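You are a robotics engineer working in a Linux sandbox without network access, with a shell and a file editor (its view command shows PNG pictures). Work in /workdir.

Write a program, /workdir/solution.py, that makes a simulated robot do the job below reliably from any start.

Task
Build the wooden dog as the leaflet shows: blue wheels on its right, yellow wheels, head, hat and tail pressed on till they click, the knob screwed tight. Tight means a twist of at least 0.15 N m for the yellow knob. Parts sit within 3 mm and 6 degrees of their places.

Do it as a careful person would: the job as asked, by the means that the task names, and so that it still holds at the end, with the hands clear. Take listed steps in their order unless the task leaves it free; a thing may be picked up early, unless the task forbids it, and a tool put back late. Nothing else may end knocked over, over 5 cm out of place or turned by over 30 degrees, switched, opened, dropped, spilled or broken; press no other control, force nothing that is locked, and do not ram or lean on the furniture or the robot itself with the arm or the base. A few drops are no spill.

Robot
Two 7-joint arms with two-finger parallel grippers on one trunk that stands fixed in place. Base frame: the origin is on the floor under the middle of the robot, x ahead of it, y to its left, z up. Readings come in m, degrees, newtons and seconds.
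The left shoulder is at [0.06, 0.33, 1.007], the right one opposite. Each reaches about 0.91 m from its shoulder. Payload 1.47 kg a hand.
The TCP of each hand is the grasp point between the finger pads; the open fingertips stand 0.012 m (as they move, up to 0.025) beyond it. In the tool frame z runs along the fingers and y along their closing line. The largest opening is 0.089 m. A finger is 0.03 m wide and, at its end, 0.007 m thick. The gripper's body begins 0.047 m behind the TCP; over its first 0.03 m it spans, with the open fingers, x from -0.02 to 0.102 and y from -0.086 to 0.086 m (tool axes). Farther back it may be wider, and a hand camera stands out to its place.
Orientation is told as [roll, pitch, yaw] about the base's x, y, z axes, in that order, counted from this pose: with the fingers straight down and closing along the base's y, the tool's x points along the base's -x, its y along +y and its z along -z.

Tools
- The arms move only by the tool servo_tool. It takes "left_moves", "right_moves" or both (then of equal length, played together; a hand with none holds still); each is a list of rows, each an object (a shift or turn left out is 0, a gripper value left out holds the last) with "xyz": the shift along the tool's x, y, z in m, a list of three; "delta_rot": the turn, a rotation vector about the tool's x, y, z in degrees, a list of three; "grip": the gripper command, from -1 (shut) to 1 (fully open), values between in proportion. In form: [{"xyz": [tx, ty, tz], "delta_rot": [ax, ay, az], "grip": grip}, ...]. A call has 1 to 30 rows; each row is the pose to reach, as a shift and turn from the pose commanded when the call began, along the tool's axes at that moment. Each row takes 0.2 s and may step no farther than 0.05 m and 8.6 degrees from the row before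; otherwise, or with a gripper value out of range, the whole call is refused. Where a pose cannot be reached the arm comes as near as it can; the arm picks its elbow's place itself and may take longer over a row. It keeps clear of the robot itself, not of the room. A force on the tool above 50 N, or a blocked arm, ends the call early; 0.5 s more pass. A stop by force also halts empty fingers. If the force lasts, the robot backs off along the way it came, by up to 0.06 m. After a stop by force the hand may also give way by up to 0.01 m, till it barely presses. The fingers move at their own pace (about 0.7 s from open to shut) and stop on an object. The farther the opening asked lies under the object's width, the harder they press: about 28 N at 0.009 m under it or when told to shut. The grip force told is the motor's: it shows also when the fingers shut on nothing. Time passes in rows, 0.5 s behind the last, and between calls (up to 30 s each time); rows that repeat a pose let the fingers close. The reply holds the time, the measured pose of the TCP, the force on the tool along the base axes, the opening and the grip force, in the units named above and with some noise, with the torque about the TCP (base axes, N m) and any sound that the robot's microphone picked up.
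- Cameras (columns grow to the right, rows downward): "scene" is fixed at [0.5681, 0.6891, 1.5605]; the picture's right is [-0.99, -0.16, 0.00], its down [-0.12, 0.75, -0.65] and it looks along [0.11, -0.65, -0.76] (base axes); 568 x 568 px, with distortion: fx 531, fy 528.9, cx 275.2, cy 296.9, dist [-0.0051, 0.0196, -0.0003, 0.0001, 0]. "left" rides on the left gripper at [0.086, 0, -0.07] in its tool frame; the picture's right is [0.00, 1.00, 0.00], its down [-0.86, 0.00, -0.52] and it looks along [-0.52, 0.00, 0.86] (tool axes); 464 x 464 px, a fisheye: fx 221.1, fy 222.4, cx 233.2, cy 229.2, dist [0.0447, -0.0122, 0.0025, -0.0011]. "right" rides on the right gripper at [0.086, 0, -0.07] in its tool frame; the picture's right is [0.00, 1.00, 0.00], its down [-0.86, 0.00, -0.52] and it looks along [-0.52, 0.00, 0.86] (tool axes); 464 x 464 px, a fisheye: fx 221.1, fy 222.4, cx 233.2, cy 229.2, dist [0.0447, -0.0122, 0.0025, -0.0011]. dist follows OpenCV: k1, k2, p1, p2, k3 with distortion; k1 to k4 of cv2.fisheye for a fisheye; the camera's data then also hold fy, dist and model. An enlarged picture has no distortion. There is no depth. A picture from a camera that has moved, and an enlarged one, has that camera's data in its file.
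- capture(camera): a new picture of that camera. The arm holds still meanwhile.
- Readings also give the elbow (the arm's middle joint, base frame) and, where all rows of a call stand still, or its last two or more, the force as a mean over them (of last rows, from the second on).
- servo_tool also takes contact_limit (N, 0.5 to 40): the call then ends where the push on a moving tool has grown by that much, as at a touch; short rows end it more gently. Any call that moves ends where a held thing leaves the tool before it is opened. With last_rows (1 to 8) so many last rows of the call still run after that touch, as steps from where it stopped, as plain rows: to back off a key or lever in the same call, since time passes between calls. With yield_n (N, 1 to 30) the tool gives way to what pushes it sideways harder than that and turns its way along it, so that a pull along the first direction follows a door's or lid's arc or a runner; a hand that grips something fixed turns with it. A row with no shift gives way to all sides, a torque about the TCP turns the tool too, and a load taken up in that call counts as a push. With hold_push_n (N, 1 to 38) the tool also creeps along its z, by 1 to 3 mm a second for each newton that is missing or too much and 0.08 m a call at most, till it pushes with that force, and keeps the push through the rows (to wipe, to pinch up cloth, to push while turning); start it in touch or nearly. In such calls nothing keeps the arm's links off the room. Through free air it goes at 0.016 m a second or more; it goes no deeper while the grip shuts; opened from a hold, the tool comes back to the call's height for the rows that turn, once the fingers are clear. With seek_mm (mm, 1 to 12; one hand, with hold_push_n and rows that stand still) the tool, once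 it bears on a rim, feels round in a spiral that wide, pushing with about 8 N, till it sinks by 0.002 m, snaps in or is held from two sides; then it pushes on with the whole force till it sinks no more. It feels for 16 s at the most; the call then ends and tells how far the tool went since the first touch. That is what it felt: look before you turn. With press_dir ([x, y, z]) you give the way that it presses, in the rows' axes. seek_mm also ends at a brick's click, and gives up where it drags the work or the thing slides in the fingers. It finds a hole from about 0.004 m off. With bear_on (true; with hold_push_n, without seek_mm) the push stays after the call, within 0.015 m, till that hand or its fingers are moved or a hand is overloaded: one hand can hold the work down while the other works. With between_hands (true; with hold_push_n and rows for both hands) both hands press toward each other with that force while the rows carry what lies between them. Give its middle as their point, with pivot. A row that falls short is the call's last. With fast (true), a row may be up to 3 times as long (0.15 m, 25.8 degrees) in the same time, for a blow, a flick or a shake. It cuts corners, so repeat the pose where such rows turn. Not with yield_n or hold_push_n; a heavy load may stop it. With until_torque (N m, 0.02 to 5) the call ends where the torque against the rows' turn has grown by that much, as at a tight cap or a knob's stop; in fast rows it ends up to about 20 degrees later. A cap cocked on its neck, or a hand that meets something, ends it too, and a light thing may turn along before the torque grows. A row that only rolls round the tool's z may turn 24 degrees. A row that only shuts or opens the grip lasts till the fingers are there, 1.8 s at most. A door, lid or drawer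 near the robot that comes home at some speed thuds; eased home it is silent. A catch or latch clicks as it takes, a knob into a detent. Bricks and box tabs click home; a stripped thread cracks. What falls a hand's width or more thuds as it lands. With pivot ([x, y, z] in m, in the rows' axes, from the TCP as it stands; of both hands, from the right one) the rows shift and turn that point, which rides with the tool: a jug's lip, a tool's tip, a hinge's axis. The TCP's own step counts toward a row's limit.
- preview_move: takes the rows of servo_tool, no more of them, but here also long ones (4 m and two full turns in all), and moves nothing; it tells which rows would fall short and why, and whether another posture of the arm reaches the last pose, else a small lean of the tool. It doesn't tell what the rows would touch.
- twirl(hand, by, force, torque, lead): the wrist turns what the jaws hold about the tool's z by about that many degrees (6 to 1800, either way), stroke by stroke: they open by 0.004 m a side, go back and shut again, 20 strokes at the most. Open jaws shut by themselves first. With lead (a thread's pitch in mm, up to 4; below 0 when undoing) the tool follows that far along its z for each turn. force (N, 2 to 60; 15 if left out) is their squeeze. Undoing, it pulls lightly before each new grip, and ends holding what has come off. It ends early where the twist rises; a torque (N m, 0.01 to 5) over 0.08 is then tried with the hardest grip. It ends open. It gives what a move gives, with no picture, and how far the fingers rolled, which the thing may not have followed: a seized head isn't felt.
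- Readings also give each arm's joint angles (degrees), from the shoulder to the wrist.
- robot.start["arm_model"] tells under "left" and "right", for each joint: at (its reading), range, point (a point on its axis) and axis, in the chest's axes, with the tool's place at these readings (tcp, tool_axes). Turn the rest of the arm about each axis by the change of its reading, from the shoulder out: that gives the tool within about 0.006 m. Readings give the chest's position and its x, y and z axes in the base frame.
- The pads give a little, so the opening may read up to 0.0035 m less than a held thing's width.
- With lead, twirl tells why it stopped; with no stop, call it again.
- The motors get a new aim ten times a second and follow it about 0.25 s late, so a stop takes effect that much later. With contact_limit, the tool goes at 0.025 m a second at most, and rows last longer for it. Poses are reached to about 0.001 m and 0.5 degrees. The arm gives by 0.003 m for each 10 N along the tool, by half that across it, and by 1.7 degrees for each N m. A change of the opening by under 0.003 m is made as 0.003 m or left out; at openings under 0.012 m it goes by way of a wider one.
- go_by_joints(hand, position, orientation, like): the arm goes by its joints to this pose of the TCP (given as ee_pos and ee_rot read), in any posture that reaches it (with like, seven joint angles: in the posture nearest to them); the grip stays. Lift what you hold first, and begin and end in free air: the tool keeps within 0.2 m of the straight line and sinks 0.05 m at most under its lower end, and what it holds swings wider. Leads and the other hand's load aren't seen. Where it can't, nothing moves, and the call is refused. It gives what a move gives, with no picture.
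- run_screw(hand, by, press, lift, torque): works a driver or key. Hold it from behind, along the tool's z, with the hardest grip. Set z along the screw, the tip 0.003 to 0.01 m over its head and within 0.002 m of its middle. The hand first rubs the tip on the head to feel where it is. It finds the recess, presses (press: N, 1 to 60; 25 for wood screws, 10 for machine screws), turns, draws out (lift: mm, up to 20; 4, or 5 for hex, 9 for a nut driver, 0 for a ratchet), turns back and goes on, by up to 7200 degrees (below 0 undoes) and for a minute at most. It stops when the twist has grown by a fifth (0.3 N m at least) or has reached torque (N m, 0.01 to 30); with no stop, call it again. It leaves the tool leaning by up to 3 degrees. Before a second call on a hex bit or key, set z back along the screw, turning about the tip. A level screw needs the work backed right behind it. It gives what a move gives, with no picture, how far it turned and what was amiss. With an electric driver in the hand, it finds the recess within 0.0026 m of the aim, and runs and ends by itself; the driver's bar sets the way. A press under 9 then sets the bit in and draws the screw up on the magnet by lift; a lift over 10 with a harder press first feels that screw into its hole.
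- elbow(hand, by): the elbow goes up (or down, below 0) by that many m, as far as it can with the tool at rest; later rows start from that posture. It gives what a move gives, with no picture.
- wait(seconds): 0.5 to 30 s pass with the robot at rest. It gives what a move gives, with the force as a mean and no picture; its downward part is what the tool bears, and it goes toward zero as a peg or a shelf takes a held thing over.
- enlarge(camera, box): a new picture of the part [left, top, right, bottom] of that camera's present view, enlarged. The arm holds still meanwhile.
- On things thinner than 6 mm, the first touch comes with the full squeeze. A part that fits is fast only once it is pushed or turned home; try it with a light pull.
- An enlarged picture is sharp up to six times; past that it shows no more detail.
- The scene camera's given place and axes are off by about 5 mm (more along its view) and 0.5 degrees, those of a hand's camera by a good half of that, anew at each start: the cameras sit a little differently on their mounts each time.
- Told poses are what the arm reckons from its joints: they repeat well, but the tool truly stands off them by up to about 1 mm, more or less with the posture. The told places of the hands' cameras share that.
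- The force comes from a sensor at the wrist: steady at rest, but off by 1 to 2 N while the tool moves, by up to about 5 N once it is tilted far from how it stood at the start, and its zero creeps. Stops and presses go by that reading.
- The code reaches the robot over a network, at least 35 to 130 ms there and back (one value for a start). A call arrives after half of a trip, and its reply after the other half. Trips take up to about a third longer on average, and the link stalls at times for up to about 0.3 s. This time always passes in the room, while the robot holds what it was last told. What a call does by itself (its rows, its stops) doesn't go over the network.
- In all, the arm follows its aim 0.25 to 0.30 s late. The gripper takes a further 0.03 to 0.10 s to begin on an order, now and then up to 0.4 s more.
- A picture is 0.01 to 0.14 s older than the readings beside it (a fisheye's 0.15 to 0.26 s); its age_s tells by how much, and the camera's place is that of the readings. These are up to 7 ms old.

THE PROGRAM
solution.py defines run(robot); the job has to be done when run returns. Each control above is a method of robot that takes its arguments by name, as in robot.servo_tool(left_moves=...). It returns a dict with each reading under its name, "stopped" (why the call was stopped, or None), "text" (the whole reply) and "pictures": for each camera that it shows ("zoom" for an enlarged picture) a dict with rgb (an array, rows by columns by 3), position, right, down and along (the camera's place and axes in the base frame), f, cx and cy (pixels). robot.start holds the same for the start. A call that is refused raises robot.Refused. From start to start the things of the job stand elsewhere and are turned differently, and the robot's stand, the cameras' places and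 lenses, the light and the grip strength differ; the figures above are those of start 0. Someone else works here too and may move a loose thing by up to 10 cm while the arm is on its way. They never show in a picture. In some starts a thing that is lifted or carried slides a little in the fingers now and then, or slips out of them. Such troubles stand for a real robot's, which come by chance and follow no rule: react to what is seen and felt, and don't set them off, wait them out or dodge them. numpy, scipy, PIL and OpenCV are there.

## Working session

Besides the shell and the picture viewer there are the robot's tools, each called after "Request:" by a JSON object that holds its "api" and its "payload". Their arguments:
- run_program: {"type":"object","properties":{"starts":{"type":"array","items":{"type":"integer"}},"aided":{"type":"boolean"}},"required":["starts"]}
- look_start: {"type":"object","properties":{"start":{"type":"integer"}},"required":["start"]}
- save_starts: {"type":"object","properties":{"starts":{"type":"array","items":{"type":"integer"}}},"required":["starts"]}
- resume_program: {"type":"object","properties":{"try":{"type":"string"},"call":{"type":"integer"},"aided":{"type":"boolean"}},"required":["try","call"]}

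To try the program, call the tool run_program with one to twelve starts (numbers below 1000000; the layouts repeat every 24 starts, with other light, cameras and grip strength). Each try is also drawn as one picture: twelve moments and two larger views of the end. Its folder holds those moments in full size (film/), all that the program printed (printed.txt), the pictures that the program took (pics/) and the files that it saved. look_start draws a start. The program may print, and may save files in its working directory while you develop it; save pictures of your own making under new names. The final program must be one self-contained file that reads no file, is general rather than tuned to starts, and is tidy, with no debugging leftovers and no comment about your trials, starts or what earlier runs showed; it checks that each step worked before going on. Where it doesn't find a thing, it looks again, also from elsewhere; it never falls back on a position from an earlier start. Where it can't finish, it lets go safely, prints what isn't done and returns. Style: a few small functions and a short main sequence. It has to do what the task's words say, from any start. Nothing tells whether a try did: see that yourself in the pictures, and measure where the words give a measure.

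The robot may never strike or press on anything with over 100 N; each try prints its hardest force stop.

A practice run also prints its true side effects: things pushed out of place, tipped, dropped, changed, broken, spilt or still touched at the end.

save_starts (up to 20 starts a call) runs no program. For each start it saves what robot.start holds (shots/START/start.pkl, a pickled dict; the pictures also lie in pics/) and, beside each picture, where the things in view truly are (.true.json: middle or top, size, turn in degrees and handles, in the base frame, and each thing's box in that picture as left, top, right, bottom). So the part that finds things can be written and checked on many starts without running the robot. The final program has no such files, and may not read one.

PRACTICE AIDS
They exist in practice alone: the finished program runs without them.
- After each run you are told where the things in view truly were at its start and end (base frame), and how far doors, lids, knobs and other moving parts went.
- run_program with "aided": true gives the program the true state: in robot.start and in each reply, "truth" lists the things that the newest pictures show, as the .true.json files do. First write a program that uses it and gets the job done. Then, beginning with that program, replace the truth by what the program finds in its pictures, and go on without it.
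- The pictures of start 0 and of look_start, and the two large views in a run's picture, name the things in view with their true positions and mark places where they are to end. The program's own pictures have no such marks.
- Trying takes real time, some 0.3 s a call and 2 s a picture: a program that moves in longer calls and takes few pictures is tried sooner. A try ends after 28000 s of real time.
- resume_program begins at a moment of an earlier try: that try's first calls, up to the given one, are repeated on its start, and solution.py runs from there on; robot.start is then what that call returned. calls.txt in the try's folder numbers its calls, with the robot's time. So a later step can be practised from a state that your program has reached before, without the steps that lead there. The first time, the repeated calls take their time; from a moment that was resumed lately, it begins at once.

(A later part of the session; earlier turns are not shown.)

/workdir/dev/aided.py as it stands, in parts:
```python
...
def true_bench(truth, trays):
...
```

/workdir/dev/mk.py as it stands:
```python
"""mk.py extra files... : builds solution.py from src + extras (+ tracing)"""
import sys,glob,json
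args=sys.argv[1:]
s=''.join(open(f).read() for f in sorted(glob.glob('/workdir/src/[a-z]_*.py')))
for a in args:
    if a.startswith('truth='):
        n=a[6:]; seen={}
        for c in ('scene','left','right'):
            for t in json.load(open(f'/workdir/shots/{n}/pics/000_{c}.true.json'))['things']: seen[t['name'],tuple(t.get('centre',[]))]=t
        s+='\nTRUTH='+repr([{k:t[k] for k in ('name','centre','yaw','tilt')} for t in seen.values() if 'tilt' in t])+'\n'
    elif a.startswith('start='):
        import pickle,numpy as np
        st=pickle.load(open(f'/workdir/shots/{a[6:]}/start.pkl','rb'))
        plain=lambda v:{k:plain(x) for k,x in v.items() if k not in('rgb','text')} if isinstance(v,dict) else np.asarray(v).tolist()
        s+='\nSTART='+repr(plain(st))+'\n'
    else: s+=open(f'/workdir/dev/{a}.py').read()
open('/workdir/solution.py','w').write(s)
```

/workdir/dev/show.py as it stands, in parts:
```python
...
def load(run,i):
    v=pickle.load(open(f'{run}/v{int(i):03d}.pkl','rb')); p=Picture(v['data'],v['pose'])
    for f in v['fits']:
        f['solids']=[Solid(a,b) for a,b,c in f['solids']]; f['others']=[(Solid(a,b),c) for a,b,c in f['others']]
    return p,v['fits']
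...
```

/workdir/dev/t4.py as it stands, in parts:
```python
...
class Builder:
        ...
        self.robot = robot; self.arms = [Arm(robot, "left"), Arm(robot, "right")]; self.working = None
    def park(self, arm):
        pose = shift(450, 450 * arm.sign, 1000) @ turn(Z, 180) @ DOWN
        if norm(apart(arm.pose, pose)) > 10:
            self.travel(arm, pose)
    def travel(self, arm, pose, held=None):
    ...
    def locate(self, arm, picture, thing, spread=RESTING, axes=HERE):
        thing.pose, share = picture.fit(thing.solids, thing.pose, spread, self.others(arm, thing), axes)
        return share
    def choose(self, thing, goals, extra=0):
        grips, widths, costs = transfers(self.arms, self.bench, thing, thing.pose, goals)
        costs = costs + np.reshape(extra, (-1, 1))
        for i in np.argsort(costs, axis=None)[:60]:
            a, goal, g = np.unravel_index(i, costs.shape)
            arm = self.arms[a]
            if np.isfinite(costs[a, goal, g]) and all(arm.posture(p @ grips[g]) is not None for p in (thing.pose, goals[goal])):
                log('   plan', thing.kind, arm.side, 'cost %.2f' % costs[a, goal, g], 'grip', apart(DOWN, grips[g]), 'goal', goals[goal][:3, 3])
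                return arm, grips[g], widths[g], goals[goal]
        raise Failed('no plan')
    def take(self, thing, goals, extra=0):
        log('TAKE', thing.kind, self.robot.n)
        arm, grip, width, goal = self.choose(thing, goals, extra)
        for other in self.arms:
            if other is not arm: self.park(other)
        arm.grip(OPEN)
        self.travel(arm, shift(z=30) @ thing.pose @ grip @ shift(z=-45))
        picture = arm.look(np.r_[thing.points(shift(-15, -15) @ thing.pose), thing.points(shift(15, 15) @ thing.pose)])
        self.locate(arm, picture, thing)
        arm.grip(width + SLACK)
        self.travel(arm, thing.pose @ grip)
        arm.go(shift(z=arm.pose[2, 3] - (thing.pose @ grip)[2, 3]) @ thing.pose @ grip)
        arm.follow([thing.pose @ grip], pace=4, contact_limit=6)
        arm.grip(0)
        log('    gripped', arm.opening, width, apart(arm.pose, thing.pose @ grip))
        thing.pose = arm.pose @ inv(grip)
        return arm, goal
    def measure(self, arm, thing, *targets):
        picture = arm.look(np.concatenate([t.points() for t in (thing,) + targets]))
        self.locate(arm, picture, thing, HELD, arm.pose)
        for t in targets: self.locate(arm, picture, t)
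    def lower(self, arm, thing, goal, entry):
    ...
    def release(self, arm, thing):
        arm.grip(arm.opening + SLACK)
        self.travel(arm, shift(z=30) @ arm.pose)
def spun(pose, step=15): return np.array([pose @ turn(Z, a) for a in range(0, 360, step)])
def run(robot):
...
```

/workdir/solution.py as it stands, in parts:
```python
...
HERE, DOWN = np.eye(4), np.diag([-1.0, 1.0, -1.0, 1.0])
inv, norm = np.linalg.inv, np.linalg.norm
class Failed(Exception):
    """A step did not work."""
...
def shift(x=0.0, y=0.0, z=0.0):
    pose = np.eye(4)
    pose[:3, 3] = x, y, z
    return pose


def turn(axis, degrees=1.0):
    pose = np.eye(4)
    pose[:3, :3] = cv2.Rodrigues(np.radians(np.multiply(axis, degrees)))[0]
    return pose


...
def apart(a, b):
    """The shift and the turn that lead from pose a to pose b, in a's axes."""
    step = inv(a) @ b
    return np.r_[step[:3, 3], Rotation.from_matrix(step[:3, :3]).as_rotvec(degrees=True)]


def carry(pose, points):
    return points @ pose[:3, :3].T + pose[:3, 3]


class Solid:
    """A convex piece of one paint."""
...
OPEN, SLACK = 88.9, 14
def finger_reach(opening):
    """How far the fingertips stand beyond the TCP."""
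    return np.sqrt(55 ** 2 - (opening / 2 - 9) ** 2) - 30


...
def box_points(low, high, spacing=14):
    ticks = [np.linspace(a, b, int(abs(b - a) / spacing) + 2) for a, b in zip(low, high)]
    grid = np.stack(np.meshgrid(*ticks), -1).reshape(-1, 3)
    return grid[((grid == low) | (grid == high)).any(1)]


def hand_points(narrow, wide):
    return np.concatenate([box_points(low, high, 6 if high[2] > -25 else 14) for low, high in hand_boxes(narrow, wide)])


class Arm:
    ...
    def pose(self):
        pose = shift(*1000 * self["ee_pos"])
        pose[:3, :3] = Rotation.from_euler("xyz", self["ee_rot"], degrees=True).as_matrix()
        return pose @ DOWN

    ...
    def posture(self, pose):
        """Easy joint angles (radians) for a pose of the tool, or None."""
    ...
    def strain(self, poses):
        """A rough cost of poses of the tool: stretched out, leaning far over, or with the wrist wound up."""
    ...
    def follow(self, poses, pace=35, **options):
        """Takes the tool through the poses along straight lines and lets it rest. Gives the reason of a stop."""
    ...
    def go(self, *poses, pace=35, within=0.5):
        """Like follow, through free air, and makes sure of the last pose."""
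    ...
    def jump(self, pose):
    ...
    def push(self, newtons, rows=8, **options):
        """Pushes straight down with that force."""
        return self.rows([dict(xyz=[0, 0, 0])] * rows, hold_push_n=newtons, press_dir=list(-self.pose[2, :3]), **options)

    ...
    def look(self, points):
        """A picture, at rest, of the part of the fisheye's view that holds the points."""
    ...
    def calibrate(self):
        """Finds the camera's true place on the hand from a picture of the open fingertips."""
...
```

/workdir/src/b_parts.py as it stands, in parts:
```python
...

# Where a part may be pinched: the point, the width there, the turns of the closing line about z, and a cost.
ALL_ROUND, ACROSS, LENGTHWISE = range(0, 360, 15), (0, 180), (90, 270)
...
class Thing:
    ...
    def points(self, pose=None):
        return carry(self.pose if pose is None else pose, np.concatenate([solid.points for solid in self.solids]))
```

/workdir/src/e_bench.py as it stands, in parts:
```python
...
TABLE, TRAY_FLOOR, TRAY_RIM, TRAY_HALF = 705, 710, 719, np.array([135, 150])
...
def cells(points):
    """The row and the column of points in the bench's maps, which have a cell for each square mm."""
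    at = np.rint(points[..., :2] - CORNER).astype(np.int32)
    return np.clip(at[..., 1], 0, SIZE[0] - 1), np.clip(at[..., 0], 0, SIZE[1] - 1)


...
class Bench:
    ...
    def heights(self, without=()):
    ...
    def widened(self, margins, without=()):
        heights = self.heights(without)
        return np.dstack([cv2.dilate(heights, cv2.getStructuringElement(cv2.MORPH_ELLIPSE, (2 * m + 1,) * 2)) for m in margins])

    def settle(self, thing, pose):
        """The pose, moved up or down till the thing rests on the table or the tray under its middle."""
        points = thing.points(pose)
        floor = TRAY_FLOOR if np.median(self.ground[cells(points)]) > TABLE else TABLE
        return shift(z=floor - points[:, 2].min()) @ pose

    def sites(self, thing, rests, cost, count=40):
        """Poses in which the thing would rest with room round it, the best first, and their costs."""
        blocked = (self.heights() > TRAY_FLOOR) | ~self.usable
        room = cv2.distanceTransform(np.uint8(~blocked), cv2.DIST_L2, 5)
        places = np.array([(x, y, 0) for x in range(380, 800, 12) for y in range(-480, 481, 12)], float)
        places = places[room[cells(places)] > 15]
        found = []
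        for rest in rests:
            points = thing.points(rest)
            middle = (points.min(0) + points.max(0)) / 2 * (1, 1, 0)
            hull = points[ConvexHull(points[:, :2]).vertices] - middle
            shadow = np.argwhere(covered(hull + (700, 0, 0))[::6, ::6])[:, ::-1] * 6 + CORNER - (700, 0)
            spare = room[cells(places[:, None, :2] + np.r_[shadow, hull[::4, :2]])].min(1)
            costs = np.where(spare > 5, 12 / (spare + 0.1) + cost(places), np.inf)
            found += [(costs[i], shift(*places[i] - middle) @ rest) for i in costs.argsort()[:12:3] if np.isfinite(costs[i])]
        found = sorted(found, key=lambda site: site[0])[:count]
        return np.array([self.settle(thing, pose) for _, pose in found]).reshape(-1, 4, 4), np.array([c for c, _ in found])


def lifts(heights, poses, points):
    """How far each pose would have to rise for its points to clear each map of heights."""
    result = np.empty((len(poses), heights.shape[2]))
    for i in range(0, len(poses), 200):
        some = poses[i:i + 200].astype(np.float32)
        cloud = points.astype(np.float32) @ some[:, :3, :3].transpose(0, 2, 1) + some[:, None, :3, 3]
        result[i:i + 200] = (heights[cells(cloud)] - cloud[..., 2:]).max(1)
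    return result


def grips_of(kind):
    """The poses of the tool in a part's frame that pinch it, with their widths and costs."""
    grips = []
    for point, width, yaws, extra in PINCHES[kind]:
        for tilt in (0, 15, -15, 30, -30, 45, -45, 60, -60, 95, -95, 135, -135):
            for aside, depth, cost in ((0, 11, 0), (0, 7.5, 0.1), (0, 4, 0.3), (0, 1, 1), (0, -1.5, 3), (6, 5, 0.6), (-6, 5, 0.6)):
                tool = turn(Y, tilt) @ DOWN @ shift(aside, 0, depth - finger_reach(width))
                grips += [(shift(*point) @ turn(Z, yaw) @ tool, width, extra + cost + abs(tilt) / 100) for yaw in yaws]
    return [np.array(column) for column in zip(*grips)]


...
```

View /workdir/pics/a.png

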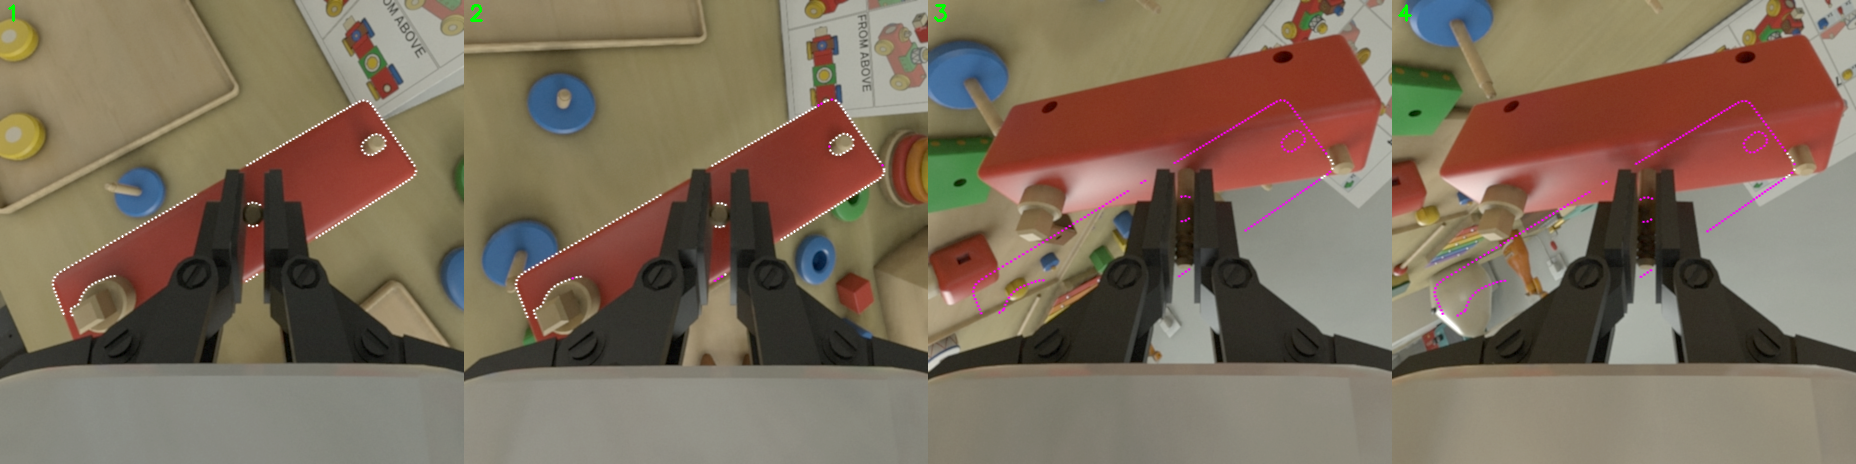

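```bash
cd /workdir && python - <<'E'
s=open('src/b_parts.py').read()
a=s.index('# Where a part may be pinched'); b=s.index('SEATS =')
s=s[:a]+'''# Where a part may be pinched: a frame whose z points to the hand, the width there, turns about that z, and a cost.
ALL_ROUND, ACROSS, LENGTHWISE = range(0, 360, 15), (0, 180), (90, 270)
PINCHES = {
    "body": [(shift(-8, 0, 75), 8, ALL_ROUND, 0)],
    "flank": [(shift(16, 6, 25) @ turn(X, -90), 50, ACROSS, 0), (shift(-32, 6, 25) @ turn(X, -90), 50, ACROSS, 1.5)],
    "blue wheel": [(shift(z=44), 8, ALL_ROUND, 0)],
    "yellow wheel": [(shift(z=7), 48, ALL_ROUND, 0)],
    "saddle": [(shift(z=14), 58, ACROSS, 0), (shift(z=18), 50, LENGTHWISE, 1)],
    "drum": [(shift(z=15), 40, ALL_ROUND, 0)],
    "knob": [(shift(z=11), 27.5, ALL_ROUND, 0)],
    "collar": [(shift(z=6), 38, ALL_ROUND, 0)],
    "head": [(shift(z=24), 46, ACROSS, 0), (shift(11.5, 0, 17), 71, LENGTHWISE, 0.5)],
    "ears": [(shift(z=24), 58.4, ACROSS, 0), (shift(z=32), 23.4, LENGTHWISE, 1)],
    "hat": [(shift(z=11), 24, ALL_ROUND, 0)],
    "tail": [(shift(z=11), 20, ALL_ROUND, 0)],
}
'''+s[b:]
open('src/b_parts.py','w').write(s)
s=open('src/e_bench.py').read()
a=s.index('    def sites('); b=s.index('def lifts(')
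s=s[:a]+'''    def sites(self, half, wish, without=()):
        """Frames on a flat floor with a free rectangle of that half size round them, and their costs."""
        blocked = (self.heights(without) > TRAY_FLOOR) | ~self.usable
        room = cv2.distanceTransform(np.uint8(~blocked), cv2.DIST_L2, 5)
        places = np.array([(x, y, 0) for x in range(380, 800, 8) for y in range(-480, 481, 8)], float)
        places = places[room[cells(places)] > min(half)]
        places[:, 2] = self.ground[cells(places)]
        patch, frames, costs = box_points((-half[0], -half[1], 0), (*half, 0), 8)[::2], [], []
        for yaw in range(0, 360, 15):
            spare = room[cells(places[:, None] + carry(turn(Z, yaw), patch))].min(1)
            cost = np.where(spare > 4, 10 / (spare + 0.1) + norm(places[:, :2] - wish, axis=1) / 150, np.inf)
            while np.isfinite(cost).any():
                frames.append(shift(*places[cost.argmin()]) @ turn(Z, yaw))
                costs.append(cost.min())
                cost[norm(places - frames[-1][:3, 3], axis=1) < 70] = np.inf
        best = np.argsort(costs)[:48]
        return np.reshape(frames, (-1, 4, 4))[best], np.array(costs)[best]


'''+s[b:]
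a=s.index('def grips_of(')
s=s[:a]+'''def grips_of(pinch):
    """The poses of the tool in a part's frame that pinch it, with their widths and costs."""
    grips = []
    for frame, width, yaws, extra in PINCHES[pinch]:
        for tilt in (0, 15, -15, 30, -30, 45, -45, 60, -60, 68, -68, 95, -95, 135, -135):
            for aside, depth, cost in ((0, 11, 0), (0, 7.5, 0.1), (0, 4, 0.3), (0, 1, 1), (0, -1.5, 3), (7, 4, 0.6), (-7, 4, 0.6)):
                tool = turn(Y, tilt) @ DOWN @ shift(aside, 0, depth - finger_reach(width))
                grips += [(frame @ turn(Z, yaw) @ tool, width, extra + cost + abs(tilt) / 100) for yaw in yaws]
    return [np.array(column) for column in zip(*grips)]


def transfers(arms, heights, pinch, stages):
    """The grips that suit a thing at each stage of some courses, their widths, and the cost for each arm, course and grip."""
    grips, widths, costs = grips_of(pinch)
    for stage in stages:
        poses = np.reshape(stage, (-1, 1, 4, 4)) @ grips
        costs = costs + np.array([arm.strain(poses) for arm in arms])
        poses = np.broadcast_to(poses, costs.shape[1:] + (4, 4))
        for width in set(widths):
            some = np.isfinite(costs).any(0) & (widths == width)
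            unique, index = np.unique(poses[some].round(2) + 0.0, axis=0, return_inverse=True)
            touching = lifts(heights, unique, hand_points(width, width + SLACK)) > -1.5
            costs[:, some] += np.where(touching, (np.inf, 2, 0.7, 0.2), 0).sum(1)[index.ravel()]
        some = np.isfinite(costs).any((0, 1))
        grips, widths, costs = grips[some], widths[some], costs[..., some]
    return grips, widths, costs
'''
open('src/e_bench.py','w').write(s)

s=open('dev/t4.py').read()
a=s.index('    def choose('); b=s.index('        for other in self.arms:')
s=s[:a]+'''    def choose(self, thing, stages, extra=0, pinch=None):
        grips, widths, costs = transfers(self.arms, self.bench.widened((1, 3, 6, 11), [thing]), pinch or thing.kind, [thing.pose] + stages)
        costs = costs + np.reshape(extra, (-1, 1))
        for i in np.argsort(costs, axis=None)[:60]:
            a, k, g = np.unravel_index(i, costs.shape)
            arm, course = self.arms[a], [stage[k] for stage in stages]
            if np.isfinite(costs[a, k, g]) and all(arm.posture(p @ grips[g]) is not None for p in [thing.pose] + course):
                log('   plan', thing.kind, arm.side, 'cost %.2f' % costs[a, k, g], 'grip', apart(DOWN, grips[g]), 'goal', course[-1][:3, 3])
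                return arm, grips[g], widths[g], course[-1]
        raise Failed('no plan')
    def take(self, thing, stages, extra=0, pinch=None):
        log('TAKE', thing.kind, self.robot.n); self.checkpoint()
        arm, grip, width, goal = self.choose(thing, stages, extra, pinch)
'''+s[b:]
s=s.replace("self.travel(arm, shift(z=30) @ thing.pose @ grip @ shift(z=-45))","""tool = thing.pose @ grip; yaw = np.degrees(np.arctan2(-tool[0, 1], tool[1, 1]))
        self.travel(arm, shift(*thing.points().mean(0)[:2], thing.points()[:, 2].max() + 60) @ turn(Z, yaw) @ DOWN)""")
s=s.replace("    def park(self, arm):","""    def checkpoint(self):
        pickle.dump(([(t.kind, t.pose, [(s.paint, s.points) for s in t.solids]) for t in self.bench.things], [a.mount for a in self.arms]), open('c%03d.pkl' % self.robot.n, 'wb'))
    def park(self, arm):""")
s=s[:s.index('def spun(')]+'''    def roll(self, arm, thing, edge, degrees, drift=0):
        hold, pivot = inv(thing.pose) @ arm.pose, thing.pose @ shift(*edge)
        aside = np.cross(Z, pivot[:3, 0])
        way = [self.bench.settle(thing, shift(*aside * drift * s) @ pivot @ turn(X, degrees * s) @ shift(*-np.array(edge))) for s in np.linspace(0, 1, 19)]
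        floor = thing.points(way[0])[:, 2].min()
        way = [shift(z=floor + 1.5 - thing.points(p)[:, 2].min()) @ p for p in way]
        for i in (0, 6, 12):
            arm.go(*[p @ hold for p in way[i:i + 7]], within=3); log('    roll', arm['wrist_force'], arm['wrist_torque'])
        arm.follow([shift(z=-4) @ arm.pose], pace=1, contact_limit=3)
        thing.pose = self.bench.settle(thing, way[-1])
    def attach(self, body, thing, seat):
        body.solids += [Solid(s.paint, s.points, seat) for s in thing.solids]; self.bench.things.remove(thing)
def spun(pose, step=15): return np.array([pose @ turn(Z, a) for a in range(0, 360, step)])
def begin(robot):
    B = Builder(robot)
    B.bench = true_bench(TRUTH, [shift(644, -279) @ turn(Z, 1), shift(645, 276) @ turn(Z, -6)])
    return B, lambda k: [t for t in B.bench.things if t.kind == k]
LYING = turn(X, 90) @ shift(0, 24, -25)
def wheels_site(B, body):
    frames, costs = B.bench.sites((91, 42), (560, 0), [body])
    on = shift(z=14) @ frames @ LYING @ shift(z=6); heights = B.bench.widened((1, 3, 6, 11), [body])
    for pinch, stages in (('flank', [on]), ('body', [on, frames @ shift(z=12)])):
        costs = costs + transfers(B.arms, heights, pinch, stages)[2].min((0, 2), initial=np.inf)
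    log('site', len(costs), costs.min(), on[costs.argmin()][:3, 3]); return on[costs.argmin()]
def run(robot):
    B, get = begin(robot)
    for arm in B.arms:
        arm.jump(shift(660, 300 * arm.sign, 900) @ turn(Z, 180) @ turn(Y, 45) @ DOWN); log('cal', arm.calibrate(), apart(shift(86,0,-70)@turn([-24.42,-24.42,87.54]), arm.mount))
    body = get('body')[0]
    site = wheels_site(B, body); ghost = Thing('body', site); B.bench.things.append(ghost)
    frames, costs = B.bench.sites((91, 50), (560, 0), [body])
    arm, goal = B.take(body, [frames @ shift(y=24), frames @ turn(X, 90) @ shift(y=24)], costs)
    goal = goal @ shift(y=-24) @ turn(X, -90) @ shift(y=24)
    B.travel(arm, goal @ inv(body.pose) @ arm.pose, body); B.measure(arm, body)
    hold = inv(body.pose) @ arm.pose; arm.follow([shift(z=1.5) @ goal @ hold], pace=3, contact_limit=4); body.pose = arm.pose @ inv(hold)
    B.roll(arm, body, (0, -24, 0), 90); B.release(arm, body); B.bench.things.remove(ghost)
    blues = get('blue wheel')
    for wheel, x in zip(blues, (60, -60)):
        goal = shift(*carry(site, np.array([x, -38, 12])))
        arm, goal = B.take(wheel, [spun(goal)])
        B.travel(arm, goal @ inv(wheel.pose) @ arm.pose, wheel); B.measure(arm, wheel)
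        B.lower(arm, wheel, goal, 0); B.release(arm, wheel)
    arm, goal = B.take(body, [site[None]], pinch='flank')
    B.travel(arm, shift(z=75) @ goal @ shift(z=45) @ inv(body.pose) @ arm.pose, body); B.measure(arm, body, *blues)
    a, b = (w.pose[:3, 3] for w in blues); log('spacing', norm(a - b))
    goal = shift(*(a + b) / 2) @ turn(Z, np.degrees(np.arctan2(*(a - b)[1::-1]))) @ turn(X, 90) @ shift(0, 38, -12)
    B.lower(arm, body, goal, 60); log('BODY DOWN', robot.n)
    B.release(arm, body)
    for wheel, x in zip(blues, (60, -60)): B.attach(body, wheel, shift(x, -38, 12) @ turn(X, -90))
    assert B.locate(arm, arm.look(body.points()), body) > .5
    for wheel, x in zip(get('yellow wheel'), (60, -60)):
        arm, goal = B.take(wheel, [spun(body.pose @ shift(x, 26, 12) @ turn(X, -90))]); rel = inv(body.pose) @ goal
        B.travel(arm, goal @ inv(wheel.pose) @ arm.pose, wheel); B.measure(arm, wheel, body)
        goal = body.pose @ rel
        hold = B.lower(arm, wheel, goal, 10); log('WHEEL DOWN', robot.n)
        for f in (5, 10, 15, 20, 25, 30, 35):
            arm.push(f, 5); log('   ', f, apart(goal, arm.pose @ inv(hold)))
        arm.follow([shift(z=1) @ goal @ hold]); wheel.pose = goal
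        B.release(arm, wheel); picture = arm.look(body.points()); B.locate(arm, picture, body); B.locate(arm, picture, wheel, (1, 1, 3, 1, 1, 1))
        B.attach(body, wheel, rel)
    up = B.bench.settle(body, body.pose @ shift(z=19) @ turn(X, -90) @ shift(z=-19))
    arm, goal = B.take(body, [up[None]])
    B.roll(arm, body, (0, 0, 19), -90); B.release(arm, body)
    B.locate(arm, arm.look(body.points()), body); B.checkpoint()
    log('END', robot.n)
'''
open('dev/t4.py','w').write(s)
E
python dev/mk.py aided truth=0 t4 trace; cat > dev/e3.py <<'E'
exec(open('/workdir/solution.py').read().split('# ---- dev tracing')[0])
import pickle,time
np.set_printoptions(precision=2, suppress=True, linewidth=200)
log=print
class R: start=pickle.load(open('/workdir/shots/0/start.pkl','rb'))
B,get=begin(R); body = get('body')[0]; t=time.time()
site = wheels_site(B, body); print(site,time.time()-t); ghost = Thing('body', site); B.bench.things.append(ghost)
frames, costs = B.bench.sites((91, 50), (560, 0), [body]); print(len(frames),costs[:5])
g=B.choose(body, [frames @ shift(y=24), frames @ turn(X, 90) @ shift(y=24)], costs)[3]; print(g,time.time()-t)
body.pose=g; B.bench.things.remove(ghost); B.choose(body,[site[None]],pinch='flank')
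E
python dev/e3.py
```

```text
site 48 2.523919959033611 [641.44  13.44 743.  ]
[[  0.71   0.    -0.71 641.44]
 [ -0.71   0.    -0.71  13.44]
 [  0.     1.     0.   743.  ]
 [  0.     0.     0.     1.  ]] 6.517111301422119
0 []Traceback (most recent call last):
  File "/workdir/dev/e3.py", line 9, in <module>
    g=B.choose(body, [frames @ shift(y=24), frames @ turn(X, 90) @ shift(y=24)], costs)[3]; print(g,time.time()-t)
      ~~~~~~~~^^^^^^^^^^^^^^^^^^^^^^^^^^^^^^^^^^^^^^^^^^^^^^^^^^^^^^^^^^^^^^^^^^^^^^^^^
  File "<string>", line 605, in choose
Failed: no plan
```

```bash
cd /workdir && ls && wc -l src/*.py dev/*.py && cat src/a_geo.py src/b_parts.py
```

```text
dev
mont.py
pics
runs
shots
solution.py
src
start0
truth.py
   81 src/a_geo.py
   59 src/b_parts.py
  116 src/c_vision.py
  187 src/d_arm.py
  112 src/e_bench.py
   11 dev/aided.py
   74 dev/arm.py
   18 dev/col.py
   12 dev/col2.py
   15 dev/d1.py
   21 dev/d10.py
   21 dev/d2.py
   18 dev/d3.py
   18 dev/d4.py
   15 dev/d5.py
   14 dev/d6.py
   16 dev/d7.py
    8 dev/d8.py
   26 dev/d9.py
   86 dev/dims.py
   19 dev/e1.py
   10 dev/e2.py
   10 dev/e3.py
    6 dev/e4.py
   54 dev/geo.py
   67 dev/kin.py
   15 dev/lib.py
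   17 dev/mk.py
   18 dev/show.py
   34 dev/t1.py
   41 dev/t2.py
   19 dev/t3.py
  137 dev/t4.py
   15 dev/t5.py
   41 dev/trace.py
   95 dev/vision.py
 1526 total
"""Builds the wooden dog of the leaflet. Lengths are in mm, angles in degrees, poses are 4 x 4 matrices."""
import cv2
import numpy as np
from scipy.optimize import least_squares
from scipy.spatial import ConvexHull
from scipy.spatial.transform import Rotation

X, Y, Z = np.eye(3)
HERE, DOWN = np.eye(4), np.diag([-1.0, 1.0, -1.0, 1.0])
inv, norm = np.linalg.inv, np.linalg.norm


class Failed(Exception):
    """A step did not work."""


# ---------------------------------------------------------------- geometry

def shift(x=0.0, y=0.0, z=0.0):
    pose = np.eye(4)
    pose[:3, 3] = x, y, z
    return pose


def turn(axis, degrees=1.0):
    pose = np.eye(4)
    pose[:3, :3] = cv2.Rodrigues(np.radians(np.multiply(axis, degrees)))[0]
    return pose


def nudge(six):
    return shift(*six[:3]) @ turn(six[3:])


def apart(a, b):
    """The shift and the turn that lead from pose a to pose b, in a's axes."""
    step = inv(a) @ b
    return np.r_[step[:3, 3], Rotation.from_matrix(step[:3, :3]).as_rotvec(degrees=True)]


def carry(pose, points):
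    return points @ pose[:3, :3].T + pose[:3, 3]


class Solid:
    """A convex piece of one paint."""

    def __init__(self, paint, points, at=HERE):
        self.paint, self.points = paint, carry(at, np.array(points, float))
        self.planes = np.unique(ConvexHull(self.points).equations.round(5), axis=0)

    def depth(self, eye, rays):
        slope = rays @ self.planes[:, :3].T + 1e-12
        reach = -(self.planes[:, :3] @ eye + self.planes[:, 3]) / slope
        near, far = np.where(slope < 0, reach, 0).max(1), np.where(slope > 0, reach, np.inf).min(1)
        return np.where(near < far, near, np.inf)


def lathe(paint, profile, at=HERE):
    around = np.radians(np.arange(0, 360, 10))
    return Solid(paint, [(r * np.cos(a), r * np.sin(a), z) for r, z in profile for a in around], at)


def puck(paint, radius, low, high, chamfer=0.0, at=HERE):
    return lathe(paint, [(radius - chamfer, low), (radius, low + chamfer), (radius, high - chamfer), (radius - chamfer, high)], at)


def spot(paint, radius, at):
    return puck(paint, radius, -0.1, 0.1, at=at)


def ball(paint, radius, at):
    return lathe(paint, [(radius * np.sin(a), radius * np.cos(a)) for a in np.radians(np.arange(10, 180, 20))], at)


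def block(paint, low, high, rounding=0.0):
    corners = np.array([(x, y, z) for x in (-1, 1) for y in (-1, 1) for z in (-1, 1)])
    bulge = np.array([(x, y, z) for x in (0, 1, 2) for y in (0, 1, 2) for z in (0, 1, 2) if 2 in (x, y, z)])
    bulge = rounding * (bulge / norm(bulge, axis=1)[:, None] - 1)
    middle, half = np.add(high, low) / 2, np.abs(np.subtract(high, low)) / 2
    return Solid(paint, (middle + corners[:, None] * (half + bulge)).reshape(-1, 3))


# ---------------------------------------------------------------- the parts
# Each part's frame has its origin under its middle, x towards the dog's nose and z up.

def ear(side):
    outline = (10.3, 0), (15, 5), (15, 11), (11.7, 34)
    return Solid("brown", [(end * x, side * y, z) for end in (-1, 1) for y in (24.4, 29.2) for x, z in outline])


SHAPES = {
    "body": [block("red", (-90, -24, 0), (90, 24, 50), 5), puck("wood", 10, 50, 60, at=shift(66)),
             block("wood", (61, -5, 60), (71, 5, 71.5)), puck("wood", 4, 50, 92, at=shift(-8)),
             puck("wood", 4, 50, 61, at=shift(-74))],
    "blue wheel": [puck("blue", 24, 0, 14, 2.5), puck("wood", 4, 14, 64), puck("wood", 3, 63, 74, 1)],
    "yellow wheel": [puck("yellow", 24, 0, 14, 2.5), spot("white", 8, shift(z=14))],
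    "saddle": [block("green", (-25, -29, 16), (25, 29, 21), 1.5), block("green", (-25, -29, 0), (25, -24.6, 20), 1.5),
               block("green", (-25, 24.6, 0), (25, 29, 20), 1.5), spot("hole", 4.4, shift(z=21))],
    "drum": [puck("white", 19.6, 0, 26, 0.5), puck("blue", 20, 1.2, 3.9), puck("blue", 20, 22.1, 24.8),
             spot("white", 19, shift(z=25.9)), spot("hole", 4.4, shift(z=26.1))],
    "knob": [lathe("yellow", [(13.7, 0), (13.7, 16), (11.5, 19.5), (7, 22), (1, 23)])],
    "collar": [puck("yellow", 19, 0, 10, 1.8), spot("hole", 10.1, shift(z=10))],
    "head": [block("red", (-24, -23, 0), (24, 23, 42), 7), block("white", (16, -15, 2.5), (44, 15, 23), 7),
             puck("wood", 3.2, 42, 57), ball("hole", 5, shift(42.5, 0, 17)),
             ball("hole", 4.7, shift(22, -10.7, 29.5)), ball("hole", 4.7, shift(22, 10.7, 29.5))],
    "ears": [block("brown", (-11.7, -29.2, 30), (11.7, 29.2, 35), 1), ear(1), ear(-1), spot("hole", 4, shift(z=35))],
    "hat": [puck("blue", 12, 0, 18.3, 1.2), ball("yellow", 4, shift(z=21.4))],
    "tail": [lathe("red", [(10, 0), (10, 15.4), (5.1, 35)]), ball("white", 7.6, shift(z=40.6))],
}

# Where a part may be pinched: a frame whose z points to the hand, the width there, turns about that z, and a cost.
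ALL_ROUND, ACROSS, LENGTHWISE = range(0, 360, 15), (0, 180), (90, 270)
PINCHES = {
    "body": [(shift(-8, 0, 75), 8, ALL_ROUND, 0)],
    "flank": [(shift(16, 6, 25) @ turn(X, -90), 50, ACROSS, 0), (shift(-32, 6, 25) @ turn(X, -90), 50, ACROSS, 1.5)],
    "blue wheel": [(shift(z=44), 8, ALL_ROUND, 0)],
    "yellow wheel": [(shift(z=7), 48, ALL_ROUND, 0)],
    "saddle": [(shift(z=14), 58, ACROSS, 0), (shift(z=18), 50, LENGTHWISE, 1)],
    "drum": [(shift(z=15), 40, ALL_ROUND, 0)],
    "knob": [(shift(z=11), 27.5, ALL_ROUND, 0)],
    "collar": [(shift(z=6), 38, ALL_ROUND, 0)],
    "head": [(shift(z=24), 46, ACROSS, 0), (shift(11.5, 0, 17), 71, LENGTHWISE, 0.5)],
    "ears": [(shift(z=24), 58.4, ACROSS, 0), (shift(z=32), 23.4, LENGTHWISE, 1)],
    "hat": [(shift(z=11), 24, ALL_ROUND, 0)],
    "tail": [(shift(z=11), 20, ALL_ROUND, 0)],
}
SEATS = {"saddle": shift(-8, 0, 34), "drum": shift(-8, 0, 55), "knob": shift(-8, 0, 81), "collar": shift(66, 0, 50),
         "head": shift(66, 0, 60), "ears": shift(66, 0, 72), "hat": shift(66, 0, 107), "tail": shift(-74, 0, 50)}


class Thing:
    def __init__(self, kind, pose):
        self.kind, self.pose, self.solids = kind, pose, list(SHAPES[kind])

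    def placed(self):
        return [(solid, self.pose) for solid in self.solids]

    def points(self, pose=None):
        return carry(self.pose if pose is None else pose, np.concatenate([solid.points for solid in self.solids]))
```

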